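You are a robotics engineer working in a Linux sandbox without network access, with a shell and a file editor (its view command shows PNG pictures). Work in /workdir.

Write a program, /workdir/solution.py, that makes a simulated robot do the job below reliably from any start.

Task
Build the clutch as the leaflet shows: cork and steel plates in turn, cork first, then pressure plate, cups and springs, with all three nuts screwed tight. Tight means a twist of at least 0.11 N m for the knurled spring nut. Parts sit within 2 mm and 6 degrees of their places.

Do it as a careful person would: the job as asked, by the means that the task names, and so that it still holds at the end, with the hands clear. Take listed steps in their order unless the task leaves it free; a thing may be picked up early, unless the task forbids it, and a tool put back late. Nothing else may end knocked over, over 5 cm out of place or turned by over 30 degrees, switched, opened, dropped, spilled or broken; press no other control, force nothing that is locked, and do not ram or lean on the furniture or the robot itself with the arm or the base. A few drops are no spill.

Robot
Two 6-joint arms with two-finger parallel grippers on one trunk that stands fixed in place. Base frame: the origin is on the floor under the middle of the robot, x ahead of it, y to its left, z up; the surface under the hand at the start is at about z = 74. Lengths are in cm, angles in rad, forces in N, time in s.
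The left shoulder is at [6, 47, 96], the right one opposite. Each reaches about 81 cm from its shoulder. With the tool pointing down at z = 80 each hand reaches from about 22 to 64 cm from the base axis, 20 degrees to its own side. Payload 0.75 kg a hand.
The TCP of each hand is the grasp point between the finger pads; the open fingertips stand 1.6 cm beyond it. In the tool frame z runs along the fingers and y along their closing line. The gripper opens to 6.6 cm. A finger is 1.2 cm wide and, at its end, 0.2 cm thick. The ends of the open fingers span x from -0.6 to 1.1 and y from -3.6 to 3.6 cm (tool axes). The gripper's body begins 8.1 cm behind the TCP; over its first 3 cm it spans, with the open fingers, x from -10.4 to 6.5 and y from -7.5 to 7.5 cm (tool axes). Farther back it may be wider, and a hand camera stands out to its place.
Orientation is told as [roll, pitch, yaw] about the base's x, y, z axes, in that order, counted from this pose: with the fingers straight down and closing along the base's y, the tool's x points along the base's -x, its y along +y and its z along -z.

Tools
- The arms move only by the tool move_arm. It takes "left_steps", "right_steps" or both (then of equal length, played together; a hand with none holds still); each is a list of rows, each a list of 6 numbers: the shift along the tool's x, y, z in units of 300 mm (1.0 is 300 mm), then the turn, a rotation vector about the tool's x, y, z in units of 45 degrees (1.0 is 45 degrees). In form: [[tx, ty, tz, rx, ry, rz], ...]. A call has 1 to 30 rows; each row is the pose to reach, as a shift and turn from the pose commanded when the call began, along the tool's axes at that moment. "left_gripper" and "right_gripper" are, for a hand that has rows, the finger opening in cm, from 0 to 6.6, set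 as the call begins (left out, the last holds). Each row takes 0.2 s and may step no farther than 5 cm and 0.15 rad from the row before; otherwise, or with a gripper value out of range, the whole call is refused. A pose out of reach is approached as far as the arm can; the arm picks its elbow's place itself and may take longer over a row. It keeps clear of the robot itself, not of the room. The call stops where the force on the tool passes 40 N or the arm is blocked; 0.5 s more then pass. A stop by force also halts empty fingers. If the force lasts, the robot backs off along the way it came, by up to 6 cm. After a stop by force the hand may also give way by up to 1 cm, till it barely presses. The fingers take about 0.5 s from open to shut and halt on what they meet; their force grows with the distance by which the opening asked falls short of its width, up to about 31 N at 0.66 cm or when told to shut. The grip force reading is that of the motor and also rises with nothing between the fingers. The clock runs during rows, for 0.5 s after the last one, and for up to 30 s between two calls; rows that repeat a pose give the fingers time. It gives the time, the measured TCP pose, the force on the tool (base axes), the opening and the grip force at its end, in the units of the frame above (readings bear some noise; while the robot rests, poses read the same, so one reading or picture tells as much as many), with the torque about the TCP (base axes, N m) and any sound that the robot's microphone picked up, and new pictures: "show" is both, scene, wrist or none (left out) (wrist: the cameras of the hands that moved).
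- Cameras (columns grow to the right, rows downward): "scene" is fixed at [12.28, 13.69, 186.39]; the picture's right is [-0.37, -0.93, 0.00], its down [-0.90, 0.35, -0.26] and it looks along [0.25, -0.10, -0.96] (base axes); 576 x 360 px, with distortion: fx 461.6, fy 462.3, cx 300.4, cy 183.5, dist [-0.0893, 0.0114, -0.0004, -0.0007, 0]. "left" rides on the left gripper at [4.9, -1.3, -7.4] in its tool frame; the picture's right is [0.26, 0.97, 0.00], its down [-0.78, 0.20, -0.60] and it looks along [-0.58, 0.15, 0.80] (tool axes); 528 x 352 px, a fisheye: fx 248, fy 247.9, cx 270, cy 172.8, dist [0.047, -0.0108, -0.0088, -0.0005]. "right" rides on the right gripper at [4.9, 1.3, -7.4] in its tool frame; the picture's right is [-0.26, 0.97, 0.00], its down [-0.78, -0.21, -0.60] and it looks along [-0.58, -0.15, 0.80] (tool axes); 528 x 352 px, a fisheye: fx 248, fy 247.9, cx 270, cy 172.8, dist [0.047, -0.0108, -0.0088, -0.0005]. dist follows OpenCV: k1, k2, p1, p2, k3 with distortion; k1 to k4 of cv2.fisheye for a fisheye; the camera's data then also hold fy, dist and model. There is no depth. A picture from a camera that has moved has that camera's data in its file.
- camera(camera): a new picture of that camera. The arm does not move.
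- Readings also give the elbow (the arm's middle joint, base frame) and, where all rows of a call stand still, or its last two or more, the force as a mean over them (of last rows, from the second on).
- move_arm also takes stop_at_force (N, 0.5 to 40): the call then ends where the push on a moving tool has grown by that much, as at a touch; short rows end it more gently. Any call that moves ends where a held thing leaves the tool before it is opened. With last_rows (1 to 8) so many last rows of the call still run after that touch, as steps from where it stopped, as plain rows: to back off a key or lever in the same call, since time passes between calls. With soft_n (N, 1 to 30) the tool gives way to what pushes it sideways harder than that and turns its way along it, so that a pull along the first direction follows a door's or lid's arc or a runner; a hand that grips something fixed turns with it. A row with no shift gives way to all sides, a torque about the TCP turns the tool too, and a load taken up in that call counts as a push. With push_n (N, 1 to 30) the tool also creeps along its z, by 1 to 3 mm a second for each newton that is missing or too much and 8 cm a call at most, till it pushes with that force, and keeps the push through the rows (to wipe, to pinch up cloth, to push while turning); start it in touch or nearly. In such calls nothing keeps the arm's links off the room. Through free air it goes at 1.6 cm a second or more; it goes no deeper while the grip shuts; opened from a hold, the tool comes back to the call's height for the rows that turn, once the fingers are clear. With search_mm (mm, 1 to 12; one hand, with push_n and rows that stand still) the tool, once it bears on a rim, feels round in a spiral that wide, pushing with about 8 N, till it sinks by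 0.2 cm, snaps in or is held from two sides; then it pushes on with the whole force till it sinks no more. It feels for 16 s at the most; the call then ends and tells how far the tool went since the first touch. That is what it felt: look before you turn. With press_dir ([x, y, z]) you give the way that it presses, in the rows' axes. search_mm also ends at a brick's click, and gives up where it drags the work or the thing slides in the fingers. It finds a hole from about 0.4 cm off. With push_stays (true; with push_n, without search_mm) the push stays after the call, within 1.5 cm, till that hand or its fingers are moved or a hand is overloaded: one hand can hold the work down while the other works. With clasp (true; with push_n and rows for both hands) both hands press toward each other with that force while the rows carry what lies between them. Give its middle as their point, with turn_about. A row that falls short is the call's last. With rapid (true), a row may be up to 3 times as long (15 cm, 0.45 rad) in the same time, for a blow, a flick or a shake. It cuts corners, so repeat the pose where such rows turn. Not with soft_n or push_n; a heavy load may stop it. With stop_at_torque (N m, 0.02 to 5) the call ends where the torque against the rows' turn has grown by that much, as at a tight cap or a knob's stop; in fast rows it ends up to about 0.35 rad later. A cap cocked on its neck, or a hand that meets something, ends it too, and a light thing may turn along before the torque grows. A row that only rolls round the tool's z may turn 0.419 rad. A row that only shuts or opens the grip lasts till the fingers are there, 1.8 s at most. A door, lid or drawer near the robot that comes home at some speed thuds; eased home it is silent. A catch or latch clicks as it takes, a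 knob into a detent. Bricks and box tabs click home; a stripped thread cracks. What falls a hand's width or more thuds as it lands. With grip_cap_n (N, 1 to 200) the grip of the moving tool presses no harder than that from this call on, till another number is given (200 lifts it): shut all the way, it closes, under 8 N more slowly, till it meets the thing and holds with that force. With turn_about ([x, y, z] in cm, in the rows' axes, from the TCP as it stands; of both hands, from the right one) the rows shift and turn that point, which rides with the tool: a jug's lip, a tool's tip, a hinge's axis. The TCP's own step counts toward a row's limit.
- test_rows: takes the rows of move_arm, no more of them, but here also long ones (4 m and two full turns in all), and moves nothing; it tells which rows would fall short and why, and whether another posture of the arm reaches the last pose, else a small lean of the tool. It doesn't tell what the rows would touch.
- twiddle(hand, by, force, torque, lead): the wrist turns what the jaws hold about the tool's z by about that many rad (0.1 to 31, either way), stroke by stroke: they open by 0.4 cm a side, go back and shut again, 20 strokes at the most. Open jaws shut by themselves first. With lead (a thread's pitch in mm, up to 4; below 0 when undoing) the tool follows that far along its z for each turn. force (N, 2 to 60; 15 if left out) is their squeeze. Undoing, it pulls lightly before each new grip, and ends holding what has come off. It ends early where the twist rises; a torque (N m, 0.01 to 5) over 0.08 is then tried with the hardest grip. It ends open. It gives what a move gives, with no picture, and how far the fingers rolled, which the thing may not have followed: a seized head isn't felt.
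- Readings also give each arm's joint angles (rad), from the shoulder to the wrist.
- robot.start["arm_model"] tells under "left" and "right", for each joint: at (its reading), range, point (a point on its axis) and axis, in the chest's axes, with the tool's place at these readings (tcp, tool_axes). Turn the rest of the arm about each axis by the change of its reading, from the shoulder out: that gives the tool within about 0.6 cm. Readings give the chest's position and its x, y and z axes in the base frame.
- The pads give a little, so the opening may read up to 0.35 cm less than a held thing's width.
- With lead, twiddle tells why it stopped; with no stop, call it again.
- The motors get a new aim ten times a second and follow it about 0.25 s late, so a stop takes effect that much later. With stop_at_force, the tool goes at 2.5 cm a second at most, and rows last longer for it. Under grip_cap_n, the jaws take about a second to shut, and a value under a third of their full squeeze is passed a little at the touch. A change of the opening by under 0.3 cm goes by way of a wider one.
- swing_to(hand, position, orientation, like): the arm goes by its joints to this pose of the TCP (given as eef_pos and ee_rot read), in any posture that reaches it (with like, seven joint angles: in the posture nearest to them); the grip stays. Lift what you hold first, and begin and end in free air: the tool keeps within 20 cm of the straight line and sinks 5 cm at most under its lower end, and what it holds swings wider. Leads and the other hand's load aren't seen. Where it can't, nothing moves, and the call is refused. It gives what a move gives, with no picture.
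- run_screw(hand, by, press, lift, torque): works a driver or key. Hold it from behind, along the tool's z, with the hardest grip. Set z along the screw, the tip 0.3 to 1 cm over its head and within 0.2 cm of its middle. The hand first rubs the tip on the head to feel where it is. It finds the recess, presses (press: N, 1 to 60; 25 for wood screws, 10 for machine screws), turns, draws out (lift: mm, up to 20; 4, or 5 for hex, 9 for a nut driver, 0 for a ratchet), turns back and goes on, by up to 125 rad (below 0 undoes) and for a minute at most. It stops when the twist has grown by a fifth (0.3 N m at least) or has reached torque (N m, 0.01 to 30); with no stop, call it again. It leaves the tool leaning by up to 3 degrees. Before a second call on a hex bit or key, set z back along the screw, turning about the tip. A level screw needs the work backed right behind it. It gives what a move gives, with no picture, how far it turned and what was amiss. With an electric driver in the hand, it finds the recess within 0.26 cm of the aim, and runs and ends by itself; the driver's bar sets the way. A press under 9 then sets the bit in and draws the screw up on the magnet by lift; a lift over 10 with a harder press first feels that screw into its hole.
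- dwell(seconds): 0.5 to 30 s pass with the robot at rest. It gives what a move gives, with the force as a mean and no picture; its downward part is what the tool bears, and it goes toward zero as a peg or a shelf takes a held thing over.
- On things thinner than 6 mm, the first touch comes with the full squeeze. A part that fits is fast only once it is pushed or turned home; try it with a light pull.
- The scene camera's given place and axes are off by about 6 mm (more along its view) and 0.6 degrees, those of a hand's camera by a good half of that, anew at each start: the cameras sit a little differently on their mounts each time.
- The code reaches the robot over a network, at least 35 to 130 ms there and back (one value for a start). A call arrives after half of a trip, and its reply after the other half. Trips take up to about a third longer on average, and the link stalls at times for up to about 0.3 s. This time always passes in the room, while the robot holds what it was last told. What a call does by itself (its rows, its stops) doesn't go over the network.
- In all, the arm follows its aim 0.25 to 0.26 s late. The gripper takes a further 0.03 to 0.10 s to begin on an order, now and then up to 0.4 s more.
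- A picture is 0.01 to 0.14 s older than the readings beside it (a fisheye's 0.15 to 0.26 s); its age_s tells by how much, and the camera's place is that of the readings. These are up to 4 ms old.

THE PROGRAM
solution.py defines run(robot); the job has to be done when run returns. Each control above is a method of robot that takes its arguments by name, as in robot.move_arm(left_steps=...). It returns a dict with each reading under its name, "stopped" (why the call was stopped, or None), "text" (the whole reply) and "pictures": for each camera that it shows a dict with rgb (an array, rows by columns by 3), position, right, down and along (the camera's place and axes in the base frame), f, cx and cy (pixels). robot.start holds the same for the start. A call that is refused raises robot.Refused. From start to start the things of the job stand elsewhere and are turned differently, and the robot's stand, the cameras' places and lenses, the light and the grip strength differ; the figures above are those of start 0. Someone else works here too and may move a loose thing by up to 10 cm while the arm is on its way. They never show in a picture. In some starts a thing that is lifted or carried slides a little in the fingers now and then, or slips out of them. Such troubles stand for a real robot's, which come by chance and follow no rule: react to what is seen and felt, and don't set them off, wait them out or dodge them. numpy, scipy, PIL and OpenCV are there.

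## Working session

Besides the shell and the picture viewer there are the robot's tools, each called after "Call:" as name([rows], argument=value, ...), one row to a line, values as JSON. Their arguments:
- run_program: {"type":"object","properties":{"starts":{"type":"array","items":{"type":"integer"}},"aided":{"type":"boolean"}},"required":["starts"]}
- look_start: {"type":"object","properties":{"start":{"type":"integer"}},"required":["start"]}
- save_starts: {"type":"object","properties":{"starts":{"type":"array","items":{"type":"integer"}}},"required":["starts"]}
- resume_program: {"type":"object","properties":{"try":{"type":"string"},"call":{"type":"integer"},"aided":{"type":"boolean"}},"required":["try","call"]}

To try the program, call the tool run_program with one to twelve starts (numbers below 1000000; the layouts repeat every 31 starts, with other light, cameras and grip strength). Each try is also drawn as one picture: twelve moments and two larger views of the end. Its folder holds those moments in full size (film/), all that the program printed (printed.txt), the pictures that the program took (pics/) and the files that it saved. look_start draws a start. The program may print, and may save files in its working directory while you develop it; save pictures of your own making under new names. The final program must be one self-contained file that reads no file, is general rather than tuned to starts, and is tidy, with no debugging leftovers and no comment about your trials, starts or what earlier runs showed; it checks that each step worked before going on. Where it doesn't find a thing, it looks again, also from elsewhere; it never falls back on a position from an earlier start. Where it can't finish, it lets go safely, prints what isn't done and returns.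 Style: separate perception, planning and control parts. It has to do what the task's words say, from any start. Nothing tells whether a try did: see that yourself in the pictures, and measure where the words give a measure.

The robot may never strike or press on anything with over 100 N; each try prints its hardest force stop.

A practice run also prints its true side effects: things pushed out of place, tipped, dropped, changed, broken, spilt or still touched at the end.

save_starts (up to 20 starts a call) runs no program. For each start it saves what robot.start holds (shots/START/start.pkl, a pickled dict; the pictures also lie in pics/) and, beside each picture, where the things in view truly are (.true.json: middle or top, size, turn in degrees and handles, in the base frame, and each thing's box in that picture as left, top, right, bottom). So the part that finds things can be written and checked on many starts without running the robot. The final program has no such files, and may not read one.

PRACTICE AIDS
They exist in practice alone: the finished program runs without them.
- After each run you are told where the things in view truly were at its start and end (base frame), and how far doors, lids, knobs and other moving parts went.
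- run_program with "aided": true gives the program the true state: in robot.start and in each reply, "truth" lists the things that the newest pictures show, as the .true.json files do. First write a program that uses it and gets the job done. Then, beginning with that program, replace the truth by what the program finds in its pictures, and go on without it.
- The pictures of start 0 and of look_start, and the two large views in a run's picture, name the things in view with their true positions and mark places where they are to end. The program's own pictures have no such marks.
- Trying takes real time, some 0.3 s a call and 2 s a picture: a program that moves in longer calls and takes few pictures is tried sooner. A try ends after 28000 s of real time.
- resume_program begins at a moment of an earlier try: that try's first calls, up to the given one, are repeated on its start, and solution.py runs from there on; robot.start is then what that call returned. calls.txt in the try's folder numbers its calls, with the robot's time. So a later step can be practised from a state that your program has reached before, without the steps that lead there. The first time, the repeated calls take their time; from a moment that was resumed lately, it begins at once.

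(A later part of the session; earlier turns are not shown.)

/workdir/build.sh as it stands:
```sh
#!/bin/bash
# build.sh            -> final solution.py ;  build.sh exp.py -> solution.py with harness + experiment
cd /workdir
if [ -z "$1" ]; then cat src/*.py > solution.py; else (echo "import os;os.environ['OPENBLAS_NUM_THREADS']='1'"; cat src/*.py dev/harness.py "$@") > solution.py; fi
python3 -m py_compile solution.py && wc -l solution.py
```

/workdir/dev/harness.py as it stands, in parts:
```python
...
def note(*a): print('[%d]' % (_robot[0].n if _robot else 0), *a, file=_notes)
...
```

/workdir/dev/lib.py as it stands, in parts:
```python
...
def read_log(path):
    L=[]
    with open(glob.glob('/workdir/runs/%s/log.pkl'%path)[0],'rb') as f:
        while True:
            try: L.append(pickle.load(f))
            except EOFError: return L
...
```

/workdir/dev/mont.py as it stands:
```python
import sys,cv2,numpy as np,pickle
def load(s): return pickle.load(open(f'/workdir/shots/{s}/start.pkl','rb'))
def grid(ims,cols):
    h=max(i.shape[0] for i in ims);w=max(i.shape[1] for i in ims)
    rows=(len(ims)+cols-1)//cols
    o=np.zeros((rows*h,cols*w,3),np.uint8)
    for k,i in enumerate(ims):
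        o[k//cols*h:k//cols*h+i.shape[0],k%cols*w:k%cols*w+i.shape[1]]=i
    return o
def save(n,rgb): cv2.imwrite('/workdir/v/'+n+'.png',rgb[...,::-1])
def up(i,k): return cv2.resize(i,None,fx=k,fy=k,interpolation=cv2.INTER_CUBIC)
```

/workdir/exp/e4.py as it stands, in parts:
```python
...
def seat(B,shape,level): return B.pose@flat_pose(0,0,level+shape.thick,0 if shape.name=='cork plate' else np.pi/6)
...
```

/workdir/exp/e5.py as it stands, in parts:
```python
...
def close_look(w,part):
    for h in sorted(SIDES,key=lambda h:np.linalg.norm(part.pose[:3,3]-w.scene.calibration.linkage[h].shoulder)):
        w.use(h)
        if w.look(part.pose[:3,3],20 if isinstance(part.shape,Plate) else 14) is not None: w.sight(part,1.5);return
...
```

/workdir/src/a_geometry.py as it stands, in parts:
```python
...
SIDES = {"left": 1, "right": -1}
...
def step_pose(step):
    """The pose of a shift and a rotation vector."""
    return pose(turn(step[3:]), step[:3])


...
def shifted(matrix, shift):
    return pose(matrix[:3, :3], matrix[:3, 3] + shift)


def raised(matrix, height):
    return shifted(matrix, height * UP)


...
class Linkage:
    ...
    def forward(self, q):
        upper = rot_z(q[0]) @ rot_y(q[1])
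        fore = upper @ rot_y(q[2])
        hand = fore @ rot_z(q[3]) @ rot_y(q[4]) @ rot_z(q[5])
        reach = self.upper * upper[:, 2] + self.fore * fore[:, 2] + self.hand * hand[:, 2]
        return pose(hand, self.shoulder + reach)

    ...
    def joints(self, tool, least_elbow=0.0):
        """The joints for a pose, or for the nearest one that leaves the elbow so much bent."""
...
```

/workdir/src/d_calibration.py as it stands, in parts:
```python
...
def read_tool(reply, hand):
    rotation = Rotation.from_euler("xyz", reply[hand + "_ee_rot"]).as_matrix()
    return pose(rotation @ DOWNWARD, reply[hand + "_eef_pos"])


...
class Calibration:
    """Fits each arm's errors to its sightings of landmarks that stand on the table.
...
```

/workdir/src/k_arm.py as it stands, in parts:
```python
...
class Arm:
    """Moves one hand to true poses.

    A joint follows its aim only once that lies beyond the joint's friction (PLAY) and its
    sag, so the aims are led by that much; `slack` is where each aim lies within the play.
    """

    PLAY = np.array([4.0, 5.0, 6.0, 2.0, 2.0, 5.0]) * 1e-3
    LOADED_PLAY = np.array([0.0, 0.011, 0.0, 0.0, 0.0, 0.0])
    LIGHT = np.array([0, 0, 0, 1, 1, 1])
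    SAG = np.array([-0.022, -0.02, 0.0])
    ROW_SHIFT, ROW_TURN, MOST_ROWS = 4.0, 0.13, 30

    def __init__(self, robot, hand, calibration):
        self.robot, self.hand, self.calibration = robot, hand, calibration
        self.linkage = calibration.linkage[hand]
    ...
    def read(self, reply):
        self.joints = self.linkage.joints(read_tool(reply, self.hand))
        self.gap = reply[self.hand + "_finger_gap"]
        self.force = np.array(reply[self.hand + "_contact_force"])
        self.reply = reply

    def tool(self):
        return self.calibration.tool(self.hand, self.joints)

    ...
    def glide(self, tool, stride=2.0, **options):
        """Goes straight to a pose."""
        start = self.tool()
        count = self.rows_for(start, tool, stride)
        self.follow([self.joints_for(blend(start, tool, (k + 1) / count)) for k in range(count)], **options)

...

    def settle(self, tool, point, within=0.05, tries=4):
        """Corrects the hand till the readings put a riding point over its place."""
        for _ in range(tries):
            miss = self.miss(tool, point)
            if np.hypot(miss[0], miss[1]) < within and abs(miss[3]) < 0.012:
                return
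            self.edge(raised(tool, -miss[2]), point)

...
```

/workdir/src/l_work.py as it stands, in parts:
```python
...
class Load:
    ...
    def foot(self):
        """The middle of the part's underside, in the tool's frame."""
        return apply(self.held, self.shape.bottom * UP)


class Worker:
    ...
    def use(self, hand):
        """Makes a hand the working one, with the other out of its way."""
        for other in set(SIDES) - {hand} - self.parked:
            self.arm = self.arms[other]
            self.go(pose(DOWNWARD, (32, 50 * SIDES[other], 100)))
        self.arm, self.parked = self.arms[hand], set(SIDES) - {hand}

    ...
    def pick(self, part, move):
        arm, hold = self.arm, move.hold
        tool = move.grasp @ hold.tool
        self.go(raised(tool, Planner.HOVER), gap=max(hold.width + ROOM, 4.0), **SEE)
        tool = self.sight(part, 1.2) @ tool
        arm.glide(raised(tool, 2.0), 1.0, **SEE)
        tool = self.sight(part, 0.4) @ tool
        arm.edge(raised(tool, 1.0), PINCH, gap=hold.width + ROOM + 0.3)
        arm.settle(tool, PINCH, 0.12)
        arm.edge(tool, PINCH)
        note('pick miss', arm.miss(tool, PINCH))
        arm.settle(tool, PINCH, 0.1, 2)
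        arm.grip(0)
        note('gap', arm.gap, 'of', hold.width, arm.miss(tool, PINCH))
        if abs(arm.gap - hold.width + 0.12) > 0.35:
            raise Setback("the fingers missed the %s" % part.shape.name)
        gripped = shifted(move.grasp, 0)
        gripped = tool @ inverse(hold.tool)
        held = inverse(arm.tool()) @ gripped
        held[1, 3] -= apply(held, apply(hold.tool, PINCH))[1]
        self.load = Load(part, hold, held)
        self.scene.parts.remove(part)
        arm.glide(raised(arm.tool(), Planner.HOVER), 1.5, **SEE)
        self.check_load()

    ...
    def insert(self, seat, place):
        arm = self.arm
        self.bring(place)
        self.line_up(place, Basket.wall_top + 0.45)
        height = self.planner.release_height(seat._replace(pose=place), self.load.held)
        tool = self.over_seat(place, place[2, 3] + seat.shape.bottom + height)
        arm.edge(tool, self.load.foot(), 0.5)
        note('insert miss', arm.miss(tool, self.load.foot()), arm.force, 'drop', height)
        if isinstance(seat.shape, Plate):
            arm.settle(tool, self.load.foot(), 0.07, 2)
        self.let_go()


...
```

Call:
run_program(starts=[11,24], aided=true)

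```text
start 11: the program crashed; ended at 170 s after 74 calls; force stops 0; side effects: none; picture: runs/012_start11/film.png
truly, at the start (base frame, cm): clutch basket middle [46.8, 19.3, 78.3], turned -89.0 degrees; cork plate middle [38.1, 42.2, 76.5], turned -83.0 degrees; steel plate middle [36.5, -7.6, 76.4], turned -99.0 degrees; cork plate middle [51.7, 41.8, 76.5], turned -71.0 degrees; steel plate middle [37.6, -21.4, 76.4], turned -81.0 degrees; cork plate middle [38.5, 56.0, 76.5], turned -98.0 degrees; steel plate middle [51.2, -20.3, 76.4], turned -105.0 degrees; cork plate middle [52.1, 55.6, 76.5], turned -77.0 degrees; pressure plate middle [36.1, -8.2, 77.3], turned -129.0 degrees; spring cup middle [57.9, 31.2, 76.4], turned -151.0 degrees; clutch spring middle [28.6, 31.2, 75.5], turned -101.0 degrees; spring cup middle [35.0, 12.4, 75.0], turned 104.0 degrees; clutch spring middle [58.5, 16.6, 75.5], turned -128.0 degrees; spring cup middle [62.1, 43.9, 75.0], turned 12.0 degrees; clutch spring middle [31.5, 17.5, 75.5], turned -71.0 degrees; knurled spring nut middle [29.2, 24.5, 74.8], turned 99.0 degrees
truly, at the end (base frame, cm): clutch basket middle [46.8, 19.3, 78.3], turned -89.0 degrees; cork plate middle [38.1, 42.2, 76.5], turned -83.0 degrees; steel plate middle [36.4, -7.4, 76.4], turned -101.0 degrees; cork plate middle [46.8, 19.3, 78.3], turned 151.0 degrees; steel plate middle [37.6, -21.4, 76.4], turned -81.0 degrees; cork plate middle [38.5, 56.0, 76.5], turned -98.0 degrees; steel plate middle [51.2, -20.3, 76.4], turned -105.0 degrees; cork plate middle [52.1, 55.6, 76.5], turned -77.0 degrees; pressure plate middle [50.0, -6.6, 77.1], turned -86.0 degrees; spring cup middle [57.9, 31.2, 76.4], turned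 -151.0 degrees; spring cup middle [35.0, 12.4, 75.0], turned 104.0 degrees; clutch spring middle [58.5, 16.6, 75.5], turned -128.0 degrees; spring cup middle [62.1, 43.9, 75.0], turned 12.0 degrees; clutch spring middle [31.5, 17.5, 75.5], turned -71.0 degrees; knurled spring nut middle [29.2, 24.5, 74.8], turned 99.0 degrees; knurled spring nut middle [35.8, 25.5, 74.8], turned 48.0 degrees
Traceback (most recent call last):
  File "solution.py", line 1761, in run
    mount(w,seat);checkpoint(w,seat.shape.name)
    ~~~~~^^^^^^^^
  File "solution.py", line 1752, in mount
    part,m=fetch(w,seat);B=w.scene.basket;w.insert(seat,m.place);pic=w.picture()
           ~~~~~^^^^^^^^
  File "solution.py", line 1748, in fetch
    w.use(m.hand);w.pick(part,m)
                  ~~~~~~^^^^^^^^
  File "solution.py", line 1561, in pick
    arm.glide(raised(arm.tool(), Planner.HOVER), 1.5, **SEE)
    ~~~~~~~~~^^^^^^^^^^^^^^^^^^^^^^^^^^^^^^^^^^^^^^^^^^^^^^^
  File "solution.py", line 1422, in glide
    self.follow([self.joints_for(blend(start, tool, (k + 1) / count)) for k in range(count)], **options)
    ~~~~~~~~~~~^^^^^^^^^^^^^^^^^^^^^^^^^^^^^^^^^^^^^^^^^^^^^^^^^^^^^^^^^^^^^^^^^^^^^^^^^^^^^^^^^^^^^^^^^
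  File "solution.py", line 1412, in follow
    raise Setback(self.reply["stopped"])
<run_path>.Setback: stopped in row 6 (left hand): the held thing left the tool; the commanded pose is now the measured one

start 24: the program crashed; ended at 298 s after 154 calls; force stops 0; side effects: none; picture: runs/012_start24/film.png
truly, at the start (base frame, cm): clutch basket middle [50.7, 17.8, 78.3], turned -89.0 degrees; cork plate middle [34.8, 45.4, 76.5], turned -88.0 degrees; steel plate middle [36.7, -4.7, 76.4], turned -104.0 degrees; cork plate middle [48.3, 43.8, 76.5], turned -76.0 degrees; steel plate middle [36.7, -18.5, 76.4], turned -85.0 degrees; cork plate middle [36.5, 59.1, 76.5], turned -103.0 degrees; steel plate middle [50.3, -18.5, 76.4], turned -110.0 degrees; cork plate middle [50.0, 57.5, 76.5], turned -82.0 degrees; pressure plate middle [35.0, -13.3, 77.3], turned -177.0 degrees; spring cup middle [61.4, 45.9, 75.0], turned 43.0 degrees; clutch spring middle [36.6, 15.9, 75.5], turned 135.0 degrees; spring cup middle [43.2, 32.7, 76.4], turned -123.0 degrees; clutch spring middle [38.6, 34.3, 76.9], turned 152.0 degrees; spring cup middle [28.4, 19.0, 75.0], turned 3.0 degrees; clutch spring middle [59.4, -4.5, 75.5], turned -122.0 degrees; knurled spring nut middle [61.4, -8.2, 74.8], turned -27.0 degrees
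truly, at the end (base frame, cm): clutch basket middle [50.7, 17.8, 78.3], turned -89.0 degrees; cork plate middle [50.7, 17.8, 78.8], turned -150.0 degrees; steel plate middle [36.7, -18.5, 76.4], turned -85.0 degrees; cork plate middle [36.5, 59.1, 76.5], turned -103.0 degrees; steel plate middle [50.7, 17.8, 79.0], turned -89.0 degrees; cork plate middle [49.7, 57.6, 76.5], turned -85.0 degrees; pressure plate middle [50.3, -4.7, 77.1], turned 150.0 degrees; spring cup middle [61.4, 45.9, 75.0], turned 43.0 degrees; clutch spring middle [36.6, 15.9, 75.5], turned 135.0 degrees; spring cup middle [43.2, 32.7, 76.4], turned -123.0 degrees; clutch spring middle [38.6, 34.3, 76.9], turned 152.0 degrees; spring cup middle [28.4, 19.0, 75.0], turned 3.0 degrees; clutch spring middle [59.4, -4.5, 75.5], turned -122.0 degrees; knurled spring nut middle [61.4, -8.2, 74.8], turned -27.0 degrees; knurled spring nut middle [46.8, -27.6, 74.8], turned -88.0 degrees; knurled spring nut middle [40.0, 9.9, 74.7], turned 1.0 degrees
Traceback (most recent call last):
  File "solution.py", line 1761, in run
    mount(w,seat);checkpoint(w,seat.shape.name)
    ~~~~~^^^^^^^^
  File "solution.py", line 1752, in mount
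    part,m=fetch(w,seat);B=w.scene.basket;w.insert(seat,m.place);pic=w.picture()
           ~~~~~^^^^^^^^
  File "solution.py", line 1748, in fetch
    w.use(m.hand);w.pick(part,m)
                  ~~~~~~^^^^^^^^
  File "solution.py", line 1562, in pick
    self.check_load()
    ~~~~~~~~~~~~~~~^^
  File "solution.py", line 1568, in check_load
    raise Setback("the %s slipped out" % load.shape.name)
<run_path>.Setback: the cork plate slipped out
```

```bash
cd /workdir/runs; sed -n '/checkpoint survey/,$p' 012_start11/notes.txt | cut -c1-230 | tail -28; echo; sed -n '/checkpoint survey/,$p' 012_start24/notes.txt | grep -E "MOVE|ASIDE|gap|LAID|pick miss|insert|TEXT|STOP" | cut -c1-230;  tail -7 012_start24/notes.txt | cut -c1-200
```

```text
[28] held [ 0.01  0.02  0.02 -0.12 -0.05 -0.06] 0.67 184 [47.44 19.06 86.54] yaw -149.7 lean 0.6 ('TRUE', [47.0, 19.4, 86.2], 151.0, 0)
[28]   in basket [-0.13  0.21 12.49] yaw -59.8 lean 0.8 0.63 252 [47.21 18.88 74.05] yaw -89.9 lean 0.3 ('TRUE', [46.8, 19.3, 78.3], -89.0, 0)
[31] held [-0.    0.01  0.01 -0.03  0.02 -0.03] 0.69 183 [47.12 18.83 83.41] yaw -150.2 lean 0.4 ('TRUE', [46.7, 19.2, 83.1], 150.0, 1)
[31]   in basket [ 0.09 -0.17  9.32] yaw -60.3 lean 0.2 0.59 222 [47.28 18.85 74.09] yaw -89.8 lean 0.4 ('TRUE', [46.8, 19.3, 78.3], -89.0, 0)
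[35] lined [-0.02  0.04  0.16 -0.  ]
[41] held [-0.01  0.    0.   -0.01  0.02 -0.03] 0.70 184 [47.37 18.98 81.48] yaw -149.8 lean 0.8 ('TRUE', [46.9, 19.3, 81.2], 151.0, 1)
[41]   in basket [-0.03  0.1   7.42] yaw -59.9 lean 1.2 0.60 185 [47.22 18.89 74.07] yaw -89.9 lean 0.6 ('TRUE', [46.8, 19.3, 78.3], -89.0, 0)
[45] lined [ 0.07  0.05  0.12 -0.  ]
[46] insert miss [ 0.01  0.09 -0.22  0.  ] [ 1.1 -2.2  3.2] drop 2.3133081135863343
[50] LAID [-0.01 -0.06  4.46] yaw -0.1 lean 0.3 want [0.   0.   4.45] yaw 0.0 lean 0.0 0.58 ('TRUE', [46.8, 19.3, 78.3], 151.0, 0) ('TRUE', [46.8, 19.3, 78.3], -89.0, 0)
[50] checkpoint cork plate
[52] sight pressure plate [36.11 -8.45 76.69] yaw -159.4 lean 0.1 0.81 162 [-0.11  0.01 -0.19] ('TRUE', [36.1, -8.2, 77.3], -129.0, 0)
[52] ASIDE 0.14870332433680217 right 14.999999999999998 [50.04 -6.95 76.68] yaw 3.8 lean 0.0
[53] sight pressure plate [36.22 -8.45 76.75] yaw -159.4 lean 0.2 0.82 142 [-0.11  0.03  0.06] ('TRUE', [36.1, -8.2, 77.3], -129.0, 0)
[54] sight pressure plate [36.25 -8.45 76.74] yaw -159.3 lean 0.1 0.75 133 [-0.03  0.02 -0.02] ('TRUE', [36.1, -8.2, 77.3], -129.0, 0)
[57] pick miss [-0.    0.09  0.07 -0.  ]
[58] gap 1.19 of 1.2 [-0.04  0.14  0.1  -0.  ]
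[59] held [-0.03 -0.01 -0.02  0.13 -0.22 -0.04] 0.81 96 [36.02 -8.85 80.92] yaw -39.5 lean 0.7 ('TRUE', [35.9, -8.6, 81.4], -129.0, 1)
[60] held [ 0.01  0.   -0.01  0.17  0.04  0.05] 0.81 97 [49.85 -6.94 81.02] yaw 4.0 lean 0.3 ('TRUE', [49.8, -6.6, 81.4], -85.0, 1)
[62] put miss [ 0.01  0.04 -0.01  0.  ]
[64] sight pressure plate [50.04 -6.97 76.69] yaw 3.5 lean 0.2 0.79 135 [-0.    0.03  0.01] ('TRUE', [50.0, -6.6, 77.1], -86.0, 0)
[65] sight steel plate [36.41 -8.11 76.43] yaw -70.3 lean 0.6 0.72 282 [ 0.21 -0.08 -0.07] ('TRUE', [36.4, -7.8, 76.4], -99.0, 0)
[65] MOVE steel plate 3.32 left -14.999999999999998 True [0.   0.   4.65] yaw -90.0 lean 0.0 cpu 0.6
[67] sight steel plate [36.53 -8.13 76.71] yaw -70.0 lean 0.2 0.71 218 [0.06 0.1  0.28] ('TRUE', [36.4, -7.8, 76.4], -99.0, 0)
[68] sight steel plate [36.54 -8.11 76.72] yaw -69.8 lean 0.2 0.76 213 [-0.02  0.02  0.01] ('TRUE', [36.4, -7.8, 76.4], -99.0, 0)
[70] pick miss [ 0.19 -0.17  0.46  0.  ]
[73] gap 1.3 of 1.3450000000000002 [-0.1  -0.02  0.47 -0.  ]
[74] STOPPED stopped in row 6 (left hand): the held thing left the tool; the commanded pose is now the measured one

[21] MOVE cork plate 0.24 left 0.0 True [0.   0.   4.45] yaw -60.0 lean 0.0 cpu 0.2
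[25] pick miss [ 0.1   0.04  0.11 -0.  ]
[27] gap 1.71 of 1.8099999999999996 [ 0.04 -0.21  0.13  0.  ]
[40] insert miss [-0.03  0.18 -0.29 -0.  ] [-4.6  1.3  7.1] drop 2.413964209240908
[44] LAID [-0.   -0.06  4.52] yaw -0.2 lean 0.0 want [0.   0.   4.45] yaw 0.0 lean 0.0 0.56 ('TRUE', [50.8, 17.8, 78.3], 151.0, 0) ('TRUE', [50.7, 17.8, 78.3], -89.0, 0)
[46] ASIDE 0.23334140141531848 right 14.999999999999998 [50.09 -4.47 76.68] yaw 0.5 lean 0.0
[51] pick miss [ 0.04 -0.03  0.12 -0.  ]
[52] gap 1.18 of 1.2 [ 0.04 -0.04  0.17  0.  ]
[59] MOVE steel plate 1.68 left 0.0 True [0.   0.   4.65] yaw -90.0 lean 0.0 cpu 0.3
[64] pick miss [0.01 0.03 0.1  0.  ]
[65] gap 1.28 of 1.3450000000000002 [ 0.02 -0.02  0.14  0.  ]
[79] insert miss [ 0.   -0.03  0.02  0.  ] [ 0.6 -0.2  9.5] drop 2.043397498163964
[81] LAID [-0.   -0.08  4.83] yaw 29.2 lean 7.0 want [0.   0.   4.65] yaw 30.0 lean 0.0 0.49 ('TRUE', [50.7, 17.8, 78.5], 30.0, 0) ('TRUE', [50.7, 17.8, 78.3], -89.0, 0)
[82] MOVE cork plate 0.61 left 0.0 True [0. 0. 5.] yaw 120.0 lean 0.0 cpu 0.2
[87] pick miss [ 0.15 -0.01  0.04  0.  ]
[89] gap 1.71 of 1.8099999999999996 [-0.04  0.07  0.12 -0.01]
[104] insert miss [0.03 0.   0.28 0.01] [ 0.3 -0.9  2.9] drop 1.8118218240275912
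[106] LAID [-0.08 -0.02  4.93] yaw -0.7 lean 0.2 want [0. 0. 5.] yaw 0.0 lean 0.0 0.65 ('TRUE', [50.7, 17.8, 78.8], -149.0, 0) ('TRUE', [50.7, 17.8, 78.3], -89.0, 0)
[108] MOVE steel plate 0.24 right 0.0 False [36.49 -4.59 76.5 ] yaw 60.5 lean 0.0 cpu 0.8
[113] pick miss [0.1  0.11 0.21 0.  ]
[115] gap 1.29 of 1.3450000000000002 [-0.03  0.06  0.27  0.  ]
[121] MOVE steel plate 1.22 left 0.0 True [0.  0.  5.2] yaw -90.0 lean 0.0 cpu 0.5
[126] pick miss [-0.04  0.01  0.25 -0.  ]
[127] gap 1.26 of 1.3450000000000002 [0.08 0.04 0.33 0.  ]
[144] insert miss [-0.07 -0.02  0.07 -0.  ] [-1.5  0.9  2.1] drop 1.6886038514113553
[147] LAID [ 0.   -0.06  5.15] yaw 30.1 lean 0.2 want [0.  0.  5.2] yaw 30.0 lean 0.0 0.64 ('TRUE', [50.7, 17.8, 79.0], -89.0, 0) ('TRUE', [50.7, 17.8, 78.3], -89.0, 0)
[148] MOVE cork plate 0.51 left 0.0 True [0.   0.   5.55] yaw 120.0 lean 0.0 cpu 0.3
[152] pick miss [ 0.03  0.04  0.1  -0.  ]
[153] gap 1.68 of 1.8099999999999996 [-0.03 -0.03  0.18 -0.  ]
[147] checkpoint steel plate
[148] sight cork plate [49.11 57.83 76.76] yaw -81.2 lean 0.6 0.75 288 [-0.22 -0.21  0.11] ('TRUE', [50.0, 57.5, 76.5], -82.0, 0)
[148] MOVE cork plate 0.51 left 0.0 True [0.   0.   5.55] yaw 120.0 lean 0.0 cpu 0.3
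[149] sight cork plate [49.14 57.89 76.77] yaw -81.0 lean 0.5 0.75 209 [-0.05  0.04  0.01] ('TRUE', [50.0, 57.5, 76.5], -82.0, 0)
[150] sight cork plate [49.15 57.88 76.78] yaw -81.2 lean 0.7 0.75 206 [0.01 0.   0.01] ('TRUE', [50.0, 57.5, 76.5], -82.0, 0)
[152] pick miss [ 0.03  0.04  0.1  -0.  ]
[153] gap 1.68 of 1.8099999999999996 [-0.03 -0.03  0.18 -0.  ]
```

```bash
cd /workdir/dev; cat > t13.py <<'E'
from lib import *
import sys
L=read_log(sys.argv[1]);S=L[0][2];cal=Calibration(S);a,b=int(sys.argv[2]),int(sys.argv[3])
q={h:cal.linkage[h].joints(read_tool(S,h)) for h in SIDES}
np.set_printoptions(precision=1,formatter={'float':lambda v:'%7.1f'%v})
t0=0
for n,(name,kw,r) in enumerate(L[1:],1):
    for h in SIDES:
        lk=cal.linkage[h];now=lk.joints(read_tool(r,h))
        if h+'_steps' in kw and a<=n<=b:
            R=np.array(kw[h+'_steps'])*np.r_[[30]*3,[np.pi/4]*3]
            d=lk.joints(lk.forward(q[h])@step_pose(R[-1]))-q[h]
            print(n,h[0],'%2d'%len(R),'%4.1f'%(r['time']-t0),'cmd',d*1e3,'got',(now-q[h])*1e3,kw.get(h+'_gripper',''))
        q[h]=now
    t0=r['time']
E
python3 t13.py 012_start11 22 74
python3 - <<'E'
from lib import *
ims=[]
for run,ns in (('012_start11',(68,74)),('012_start24',(150,154))):
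    L=read_log(run)
    for n in ns: ims.append(L[n][2]['pictures']['left']['rgb'])
save('a',grid(ims,2))
E
```

```text
22 l 16  4.5 cmd [   13.1   -34.1   171.4    11.5  -406.7 -1489.3] got [    1.5    -7.7   161.5    15.5  -403.3 -1491.4] 4.0
23 l  5  1.7 cmd [    5.2    65.5    21.2    -7.7   -56.0    15.0] got [    2.5    39.2    19.5    -4.8   -57.5     3.6] 
24 l  1  1.0 cmd [   -4.0    17.1     4.0     8.6   -26.4   -13.4] got [    1.1    17.0     3.3     4.1   -25.4    -2.6] 2.8099999999999996
25 l  2  1.0 cmd [    1.1    18.3     3.0    -6.4   -20.3    11.6] got [    0.5    18.3     3.3    -4.8   -23.4     3.2] 
26 l  3  1.2 cmd [    0.5   -14.2    -5.4     0.1    -0.0    -0.0] got [    0.5     2.0    -2.4    -1.0     4.4     0.9] 0.0
27 l  5  1.5 cmd [    0.6   -88.1   -32.0     0.1   103.1    -0.1] got [   -0.8   -71.6   -28.3    -1.1   101.0    -0.2] 
28 l 25  5.8 cmd [ -569.9  -152.9   133.1   -22.4    41.1  1886.5] got [ -564.5  -180.8   134.2     8.6    37.3  1870.9] 
29 l  2  1.2 cmd [    8.6    26.1    22.7   -13.4   -44.0     8.8] got [    0.7    23.2    25.1    -9.5   -45.2     5.2] 
30 l  2  0.9 cmd [   -3.8    16.2    14.5    -4.8   -30.8     4.4] got [   -1.5    17.2    10.9    -2.6   -25.2     3.1] 
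31 l  1  0.8 cmd [   -1.6   -12.6    -6.2     0.1     0.1    -0.0] got [    0.2     2.4    -0.2    -5.8    -2.3     7.8] 
32 l  1  0.9 cmd [    0.2     2.4    -0.2     9.1    -7.0   -12.3] got [   -0.1     0.3    -1.9     5.0    -6.5    -3.1] 
33 l  1  0.8 cmd [   -0.1     0.3    -1.9     4.4     6.9    -7.3] got [    0.3    -0.4     0.6     6.9     2.6    -9.9] 
34 l  1  0.9 cmd [    0.3    -0.4     0.6    -4.6     1.3    10.5] got [    0.8    -0.4     0.3    -7.8    -1.8     0.3] 
35 l  1  0.8 cmd [    0.8    -0.4     0.4     2.7     2.8     4.5] got [   -0.5     0.6    -0.8     2.9     1.5     2.2] 
36 l  2  1.0 cmd [   -0.6    44.2    21.5    -0.2   -48.1     1.8] got [   -0.6    27.7    21.0     3.2   -45.6     3.9] 
37 l  1  0.7 cmd [   -0.6   -13.7    -1.1    -2.0    -7.1   -11.3] got [    0.0    -0.1     1.0    -0.6    -1.9    -6.6] 
38 l  1  0.8 cmd [    0.0    -0.1     1.0    -1.0    -5.2    10.1] got [   -0.1     0.8    -0.2    -6.3    -1.5    10.0] 
39 l  1  0.8 cmd [   -0.1     0.8    -0.2     5.6    -3.8   -10.3] got [    0.3    -0.6     0.5     1.8   -10.1    -0.3] 
40 l  1  0.7 cmd [    0.3    -0.6     0.5     3.1     5.8    -6.0] got [   -0.5    -0.4     1.7     9.0    -0.1    -9.9] 
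41 l  1  0.8 cmd [   -0.5    -0.4     1.7    -0.0     0.0     0.0] got [    0.4    -0.3     3.5    -0.0    -3.3     0.5] 
42 l  1  0.9 cmd [    0.4    -0.2     3.5    -4.7     3.2    10.6] got [    0.7     0.3     0.6    -4.7    -0.5     1.1] 
43 l  1  0.8 cmd [    0.7     0.4     0.6    -1.9     2.5     4.6] got [   -1.3     0.4    -2.2    -3.1     6.0     5.1] 
44 l  1  0.7 cmd [   -1.3     0.4    -2.2     7.3     0.0   -12.9] got [   -0.5    -0.6     0.7     1.1    -0.4     0.9] 
45 l  1  0.8 cmd [   -0.5    -0.6     0.7     4.9    -0.0    -5.6] got [    0.1     0.1    -0.6     0.3     1.3    -5.1] 
46 l  2  0.9 cmd [    0.0    24.7    10.3     4.1   -16.5    -0.0] got [   -2.0     8.2     2.1     5.3   -11.9    -1.4] 
47 l  1  0.8 cmd [   -1.9   -13.6    -6.1     5.1     5.9    -4.7] got [   -3.8     0.3     1.0     8.6    -0.8    -9.1] 
48 l  1  0.8 cmd [   -3.8     0.3     1.0     9.3     0.9    -9.0] got [   -0.9     0.2    -0.3     2.5     0.4    -2.2] 
49 l  3  1.3 cmd [   -0.9     0.2    -0.3    -0.0    -0.0     0.0] got [   -4.1    -0.5     3.8    12.8     7.7    -3.5] 2.3099999999999996
50 l  6  1.8 cmd [   -4.2   -84.1   -46.3    -1.9   117.6    10.2] got [    0.2   -68.7   -35.9     0.7   120.1    -1.7] 
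51 l 12  3.3 cmd [  792.9  -847.1   627.5     4.7   214.2  -288.7] got [  814.2  -847.4   629.0   -33.3   195.9  -245.0] 
52 r 17  4.0 cmd [ 1043.2  1106.9 -1158.3    12.0   297.0   137.8] got [ 1036.6  1122.0 -1166.1    -3.6   305.6   141.2] 6.6
53 r 10  3.2 cmd [   57.8  -326.5   738.8  -211.8  -878.5   730.4] got [   54.4  -308.2   731.9  -213.2  -878.2   729.0] 4.0
54 r  5  1.7 cmd [    3.5    69.7    18.1   -22.3   -56.9    22.6] got [    3.2    45.8    22.4   -26.7   -66.3    26.9] 
55 r  1  1.4 cmd [   -4.1    18.6     8.6    -9.6   -25.0    10.2] got [   -0.9    19.4     3.2     2.0   -19.0     3.0] 2.1999999999999997
56 r  1  0.8 cmd [   -0.9    -9.8    -6.0    -4.8    -5.6     0.9] got [    0.8    -0.3     1.1    -6.8    -2.2     4.3] 
57 r  1  0.8 cmd [    0.8    30.0     9.9    -9.3   -23.9    10.9] got [   -0.3    16.1     8.8   -13.1   -31.4     9.1] 
58 r  3  1.1 cmd [   -0.3   -13.4     0.5     0.1     0.1    -0.1] got [    0.2     0.3     1.2    -5.4    -1.3     4.7] 0.0
59 r  6  1.8 cmd [    0.3  -103.2   -27.1    31.6   108.4   -45.2] got [    1.3   -85.9   -17.3    35.8   116.0   -40.8] 
60 r 10  2.8 cmd [ -269.2   340.7  -595.2   334.0   230.9 -1213.9] got [ -263.1   325.3  -609.4   346.2   242.3 -1219.5] 
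61 r  3  1.2 cmd [   -2.8    49.0    34.9     9.9   -74.6   -15.0] got [   -1.9    47.8    17.4    10.9   -72.6   -15.2] 
62 r  3  1.2 cmd [    4.0    20.6     5.0    -4.9   -21.0     8.7] got [    0.1    21.5     1.7    -6.6   -16.2     6.8] 
63 r  3  1.2 cmd [    0.1   -13.9    -6.3     0.0     0.1     0.0] got [   -0.0    -0.9     6.5     2.5   -12.5    -0.1] 1.7
64 r  5  1.5 cmd [   -0.2   -84.3   -28.8    -8.8    95.8    19.8] got [    0.4   -68.2   -24.5    -5.0   103.0    16.7] 
65 r  9  2.6 cmd [  219.0    39.6  -185.5  -113.9   656.8   470.1] got [  214.1    12.8  -186.0  -127.3   652.3   468.0] 6.6
66 r 15  4.5 cmd [-1032.5 -1150.2  1193.0   -13.9  -305.5  -120.7] got [-1030.1 -1152.2  1206.3     4.8  -311.0  -119.1] 
67 l 30  6.6 cmd [-1223.8  1213.7 -1152.6   206.0  -218.0  2040.1] got [-1214.8  1224.8 -1147.7   223.3  -209.5  2026.3] 4.0
68 l  4  1.6 cmd [   -1.2    29.9    32.1    13.0   -54.4   -25.7] got [   -0.1    34.1     9.2    10.4   -46.2    -6.5] 
69 l  1  1.4 cmd [    4.0    20.2     3.1     1.1   -13.5   -11.5] got [    0.0    15.4     9.5     0.5   -23.4    -8.7] 2.3449999999999998
70 l  1  0.8 cmd [   -0.0    13.4     8.3     3.6   -18.0    -9.2] got [   -0.3    13.6     7.6    -0.3   -16.5    -5.9] 
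71 l  1  0.8 cmd [   -0.3   -10.6     0.1     6.5   -13.6    -7.7] got [   -2.1    -0.5     3.7    11.7    -7.6   -15.1] 
72 l  1  0.8 cmd [   -2.1    -0.5     3.7     6.4    -7.5     4.0] got [    0.0    -0.1     0.1     0.2     0.4    -2.1] 
73 l  3  1.4 cmd [    0.0    -0.1     0.1    -0.0     0.0     0.0] got [   -0.1     0.2     1.3     8.6   -11.0    -0.8] 0.0
74 l  6  2.2 cmd [   -0.2   -85.0   -25.9   -11.7    88.1    25.0] got [    0.4   -63.7   -19.7    -9.5    88.9    23.2] 
```

View /workdir/v/a.png

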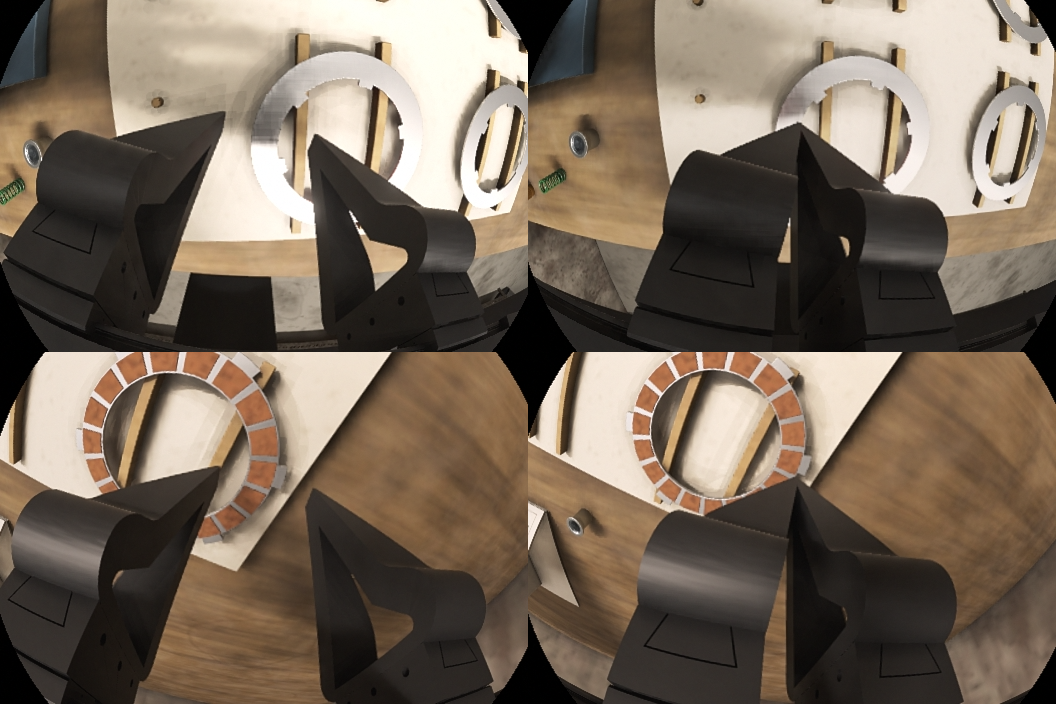

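```bash
cd /workdir/dev; python3 - <<'E'
from lib import *
L=read_log('012_start11');S=L[0][2];cal=Calibration(S);lk=cal.linkage['left']
print([k for k in L[30][2]])
np.set_printoptions(precision=1,formatter={'float':lambda v:'%7.1f'%v})
q0=None
for n in list(range(29,50))+list(range(69,74)):
    r=L[n][2];J=np.array(r['left_joint angles'] if 'left_joint angles' in r else r['left_joint_angles'])[[0,1,3,4,5,6]];q=lk.joints(read_tool(r,'left'))
    if q0 is None: q0,J0,p0=q,J,np.array(r['left_eef_pos'])
    print(n,'ik',(q-q0)*1e3,'J',(J-J0)*1e3,r['left_eef_pos'],r['left_ee_rot'])
E
```

```text
['stopped', 'text', 'time', 'left_eef_pos', 'left_ee_rot', 'left_contact_force', 'left_wrist_torque', 'left_finger_gap', 'left_finger_force', 'left_joint angles', 'left_elbow', 'right_eef_pos', 'right_ee_rot', 'right_contact_force', 'right_wrist_torque', 'right_finger_gap', 'right_finger_force', 'right_joint angles', 'right_elbow', "left joints allow a turn about the tool's z of", 'chest position', 'chest axes', 'truth', 'pictures']
29 ik [    0.0     0.0     0.0     0.0     0.0     0.0] J [    0.0     0.0     0.0     0.0     0.0     0.0] [43.08, 17.15, 85.52] [-0.028, 0.017, -1.002]
30 ik [   -1.5    17.2    10.9    -2.6   -25.2     3.1] J [    0.0    18.0    11.0     5.0   -24.0    -5.0] [42.97, 17.09, 84.4] [-0.031, 0.019, -1.005]
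31 ik [   -1.3    19.6    10.8    -8.4   -27.5    10.9] J [    0.0    19.0    11.0    10.0   -26.0   -14.0] [42.93, 17.0, 84.29] [-0.036, 0.017, -1.01]
32 ik [   -1.5    19.9     8.9    -3.5   -34.0     7.8] J [    0.0    19.0    11.0     7.0   -35.0    -9.0] [43.13, 16.95, 84.32] [-0.029, 0.011, -1.009]
33 ik [   -1.2    19.6     9.5     3.5   -31.3    -2.1] J [    0.0    19.0    11.0    -2.0   -31.0     2.0] [43.16, 17.1, 84.32] [-0.024, 0.016, -1.002]
34 ik [   -0.4    19.2     9.8    -4.4   -33.2    -1.8] J [    0.0    19.0    11.0     5.0   -33.0     2.0] [43.12, 17.0, 84.33] [-0.03, 0.012, -0.998]
35 ik [   -0.9    19.8     9.0    -1.4   -31.7     0.4] J [    0.0    19.0    11.0     3.0   -33.0    -2.0] [43.13, 17.03, 84.32] [-0.028, 0.014, -1.002]
36 ik [   -1.5    47.6    30.0     1.7   -77.3     4.3] J [    0.0    47.0    32.0     0.0   -78.0    -5.0] [43.03, 17.16, 82.43] [-0.026, 0.018, -1.007]
37 ik [   -1.4    47.5    31.0     1.2   -79.2    -2.3] J [    0.0    47.0    32.0     0.0   -80.0     2.0] [43.03, 17.15, 82.41] [-0.026, 0.017, -1.0]
38 ik [   -1.5    48.2    30.8    -5.2   -80.7     7.6] J [    0.0    47.0    32.0     7.0   -80.0    -9.0] [42.98, 17.04, 82.38] [-0.031, 0.014, -1.007]
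39 ik [   -1.3    47.6    31.3    -3.3   -90.8     7.3] J [    0.0    47.0    32.0     5.0   -91.0    -9.0] [43.16, 16.96, 82.39] [-0.026, 0.005, -1.007]
40 ik [   -1.7    47.3    33.1     5.7   -90.9    -2.6] J [    0.0    47.0    35.0    -4.0   -91.0     0.0] [43.2, 17.1, 82.36] [-0.019, 0.009, -1.002]
41 ik [   -1.3    47.0    36.6     5.6   -94.2    -2.1] J [    0.0    47.0    37.0    -4.0   -94.0     2.0] [43.17, 17.15, 82.28] [-0.019, 0.009, -1.002]
42 ik [   -0.6    47.4    37.2     0.9   -94.7    -1.0] J [    0.0    47.0    39.0     0.0   -96.0     2.0] [43.13, 17.12, 82.25] [-0.023, 0.008, -1.0]
43 ik [   -1.8    47.8    35.0    -2.2   -88.7     4.0] J [    0.0    47.0    37.0     5.0   -91.0    -7.0] [43.02, 17.06, 82.29] [-0.027, 0.011, -1.005]
44 ik [   -2.4    47.2    35.6    -1.1   -89.1     5.0] J [    2.0    46.0    37.0     3.0   -89.0    -7.0] [43.01, 17.06, 82.3] [-0.026, 0.011, -1.007]
45 ik [   -2.3    47.4    35.0    -0.8   -87.7    -0.1] J [    2.0    46.0    37.0     2.0   -89.0     0.0] [43.01, 17.07, 82.31] [-0.026, 0.012, -1.002]
46 ik [   -4.3    55.6    37.0     4.5   -99.7    -1.5] J [    4.0    54.0    39.0    -4.0   -99.0     2.0] [43.05, 17.04, 81.86] [-0.021, 0.012, -1.005]
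47 ik [   -8.1    55.8    38.0    13.1  -100.5   -10.6] J [    7.0    56.0    41.0   -12.0  -101.0    12.0] [43.01, 17.03, 81.82] [-0.014, 0.015, -1.004]
48 ik [   -9.0    56.0    37.7    15.7  -100.0   -12.8] J [    7.0    56.0    39.0   -12.0   -99.0    12.0] [43.01, 17.03, 81.82] [-0.012, 0.016, -1.004]
49 ik [  -13.1    55.5    41.5    28.5   -92.4   -16.2] J [   12.0    54.0    44.0   -28.0   -92.0    17.0] [42.81, 17.23, 81.75] [-0.005, 0.03, -1.011]
69 ik [ -410.3   409.1  -487.9   230.4   -54.4  1746.5] J [  410.0   409.0  -487.0  -229.0   -54.0 -1747.0] [36.81, -2.79, 77.98] [-0.01, 0.218, 3.03]
70 ik [ -410.6   422.7  -480.3   230.1   -70.9  1740.6] J [  410.0   421.0  -478.0  -230.0   -73.0 -1742.0] [36.69, -2.68, 76.99] [-0.012, 0.214, 3.032]
71 ik [ -412.7   422.2  -476.6   241.8   -78.5  1725.5] J [  412.0   423.0  -474.0  -241.0   -80.0 -1726.0] [36.78, -2.71, 76.96] [-0.011, 0.225, 3.039]
72 ik [ -412.7   422.2  -476.5   242.0   -78.2  1723.4] J [  412.0   423.0  -476.0  -241.0   -80.0 -1724.0] [36.78, -2.7, 76.96] [-0.011, 0.225, 3.041]
73 ik [ -412.8   422.4  -475.2   250.6   -89.2  1722.7] J [  412.0   423.0  -474.0  -248.0   -91.0 -1724.0] [36.97, -2.81, 76.96] [-0.007, 0.236, 3.037]
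```

```bash
cd /workdir; python3 - <<'E'
p='src/k_arm.py';s=open(p).read()
s=s.replace("[4.0, 5.0, 6.0, 2.0, 2.0, 5.0]","[4.0, 5.0, 5.0, 2.5, 2.5, 4.0]").replace("within=0.05, tries=4","within=0.07, tries=4")
open(p,'w').write(s)
p='src/l_work.py';s=open(p).read()
s=s.replace("""        if isinstance(seat.shape, Plate):
            arm.settle(tool, self.load.foot(), 0.07, 2)
""","")
s=s.replace("""        gripped = shifted(move.grasp, 0)
""","")
open(p,'w').write(s)
p='exp/e5.py';s=open(p).read()
s=s.replace("""        w.use(m.hand);w.pick(part,m)
        if last""","""        try: w.use(m.hand);w.pick(part,m)
        except Setback as e:
            note('SETBACK',e);print(e);w.load=None;w.arm.glide(raised(w.arm.tool(),3),gap=4)
            if part not in sc.parts: sc.parts.append(part)
            close_look(w,part);continue
        if last""")
open(p,'w').write(s)
E
./build.sh exp/e5.py; grep -n checkpoint runs/012_*/notes.txt
```

```text
1762 solution.py
runs/012_start11/notes.txt:2:[19] checkpoint survey
runs/012_start11/notes.txt:20:[50] checkpoint cork plate
runs/012_start24/notes.txt:2:[19] checkpoint survey
runs/012_start24/notes.txt:20:[44] checkpoint cork plate
runs/012_start24/notes.txt:48:[81] checkpoint steel plate
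runs/012_start24/notes.txt:66:[106] checkpoint cork plate
runs/012_start24/notes.txt:93:[147] checkpoint steel plate
```

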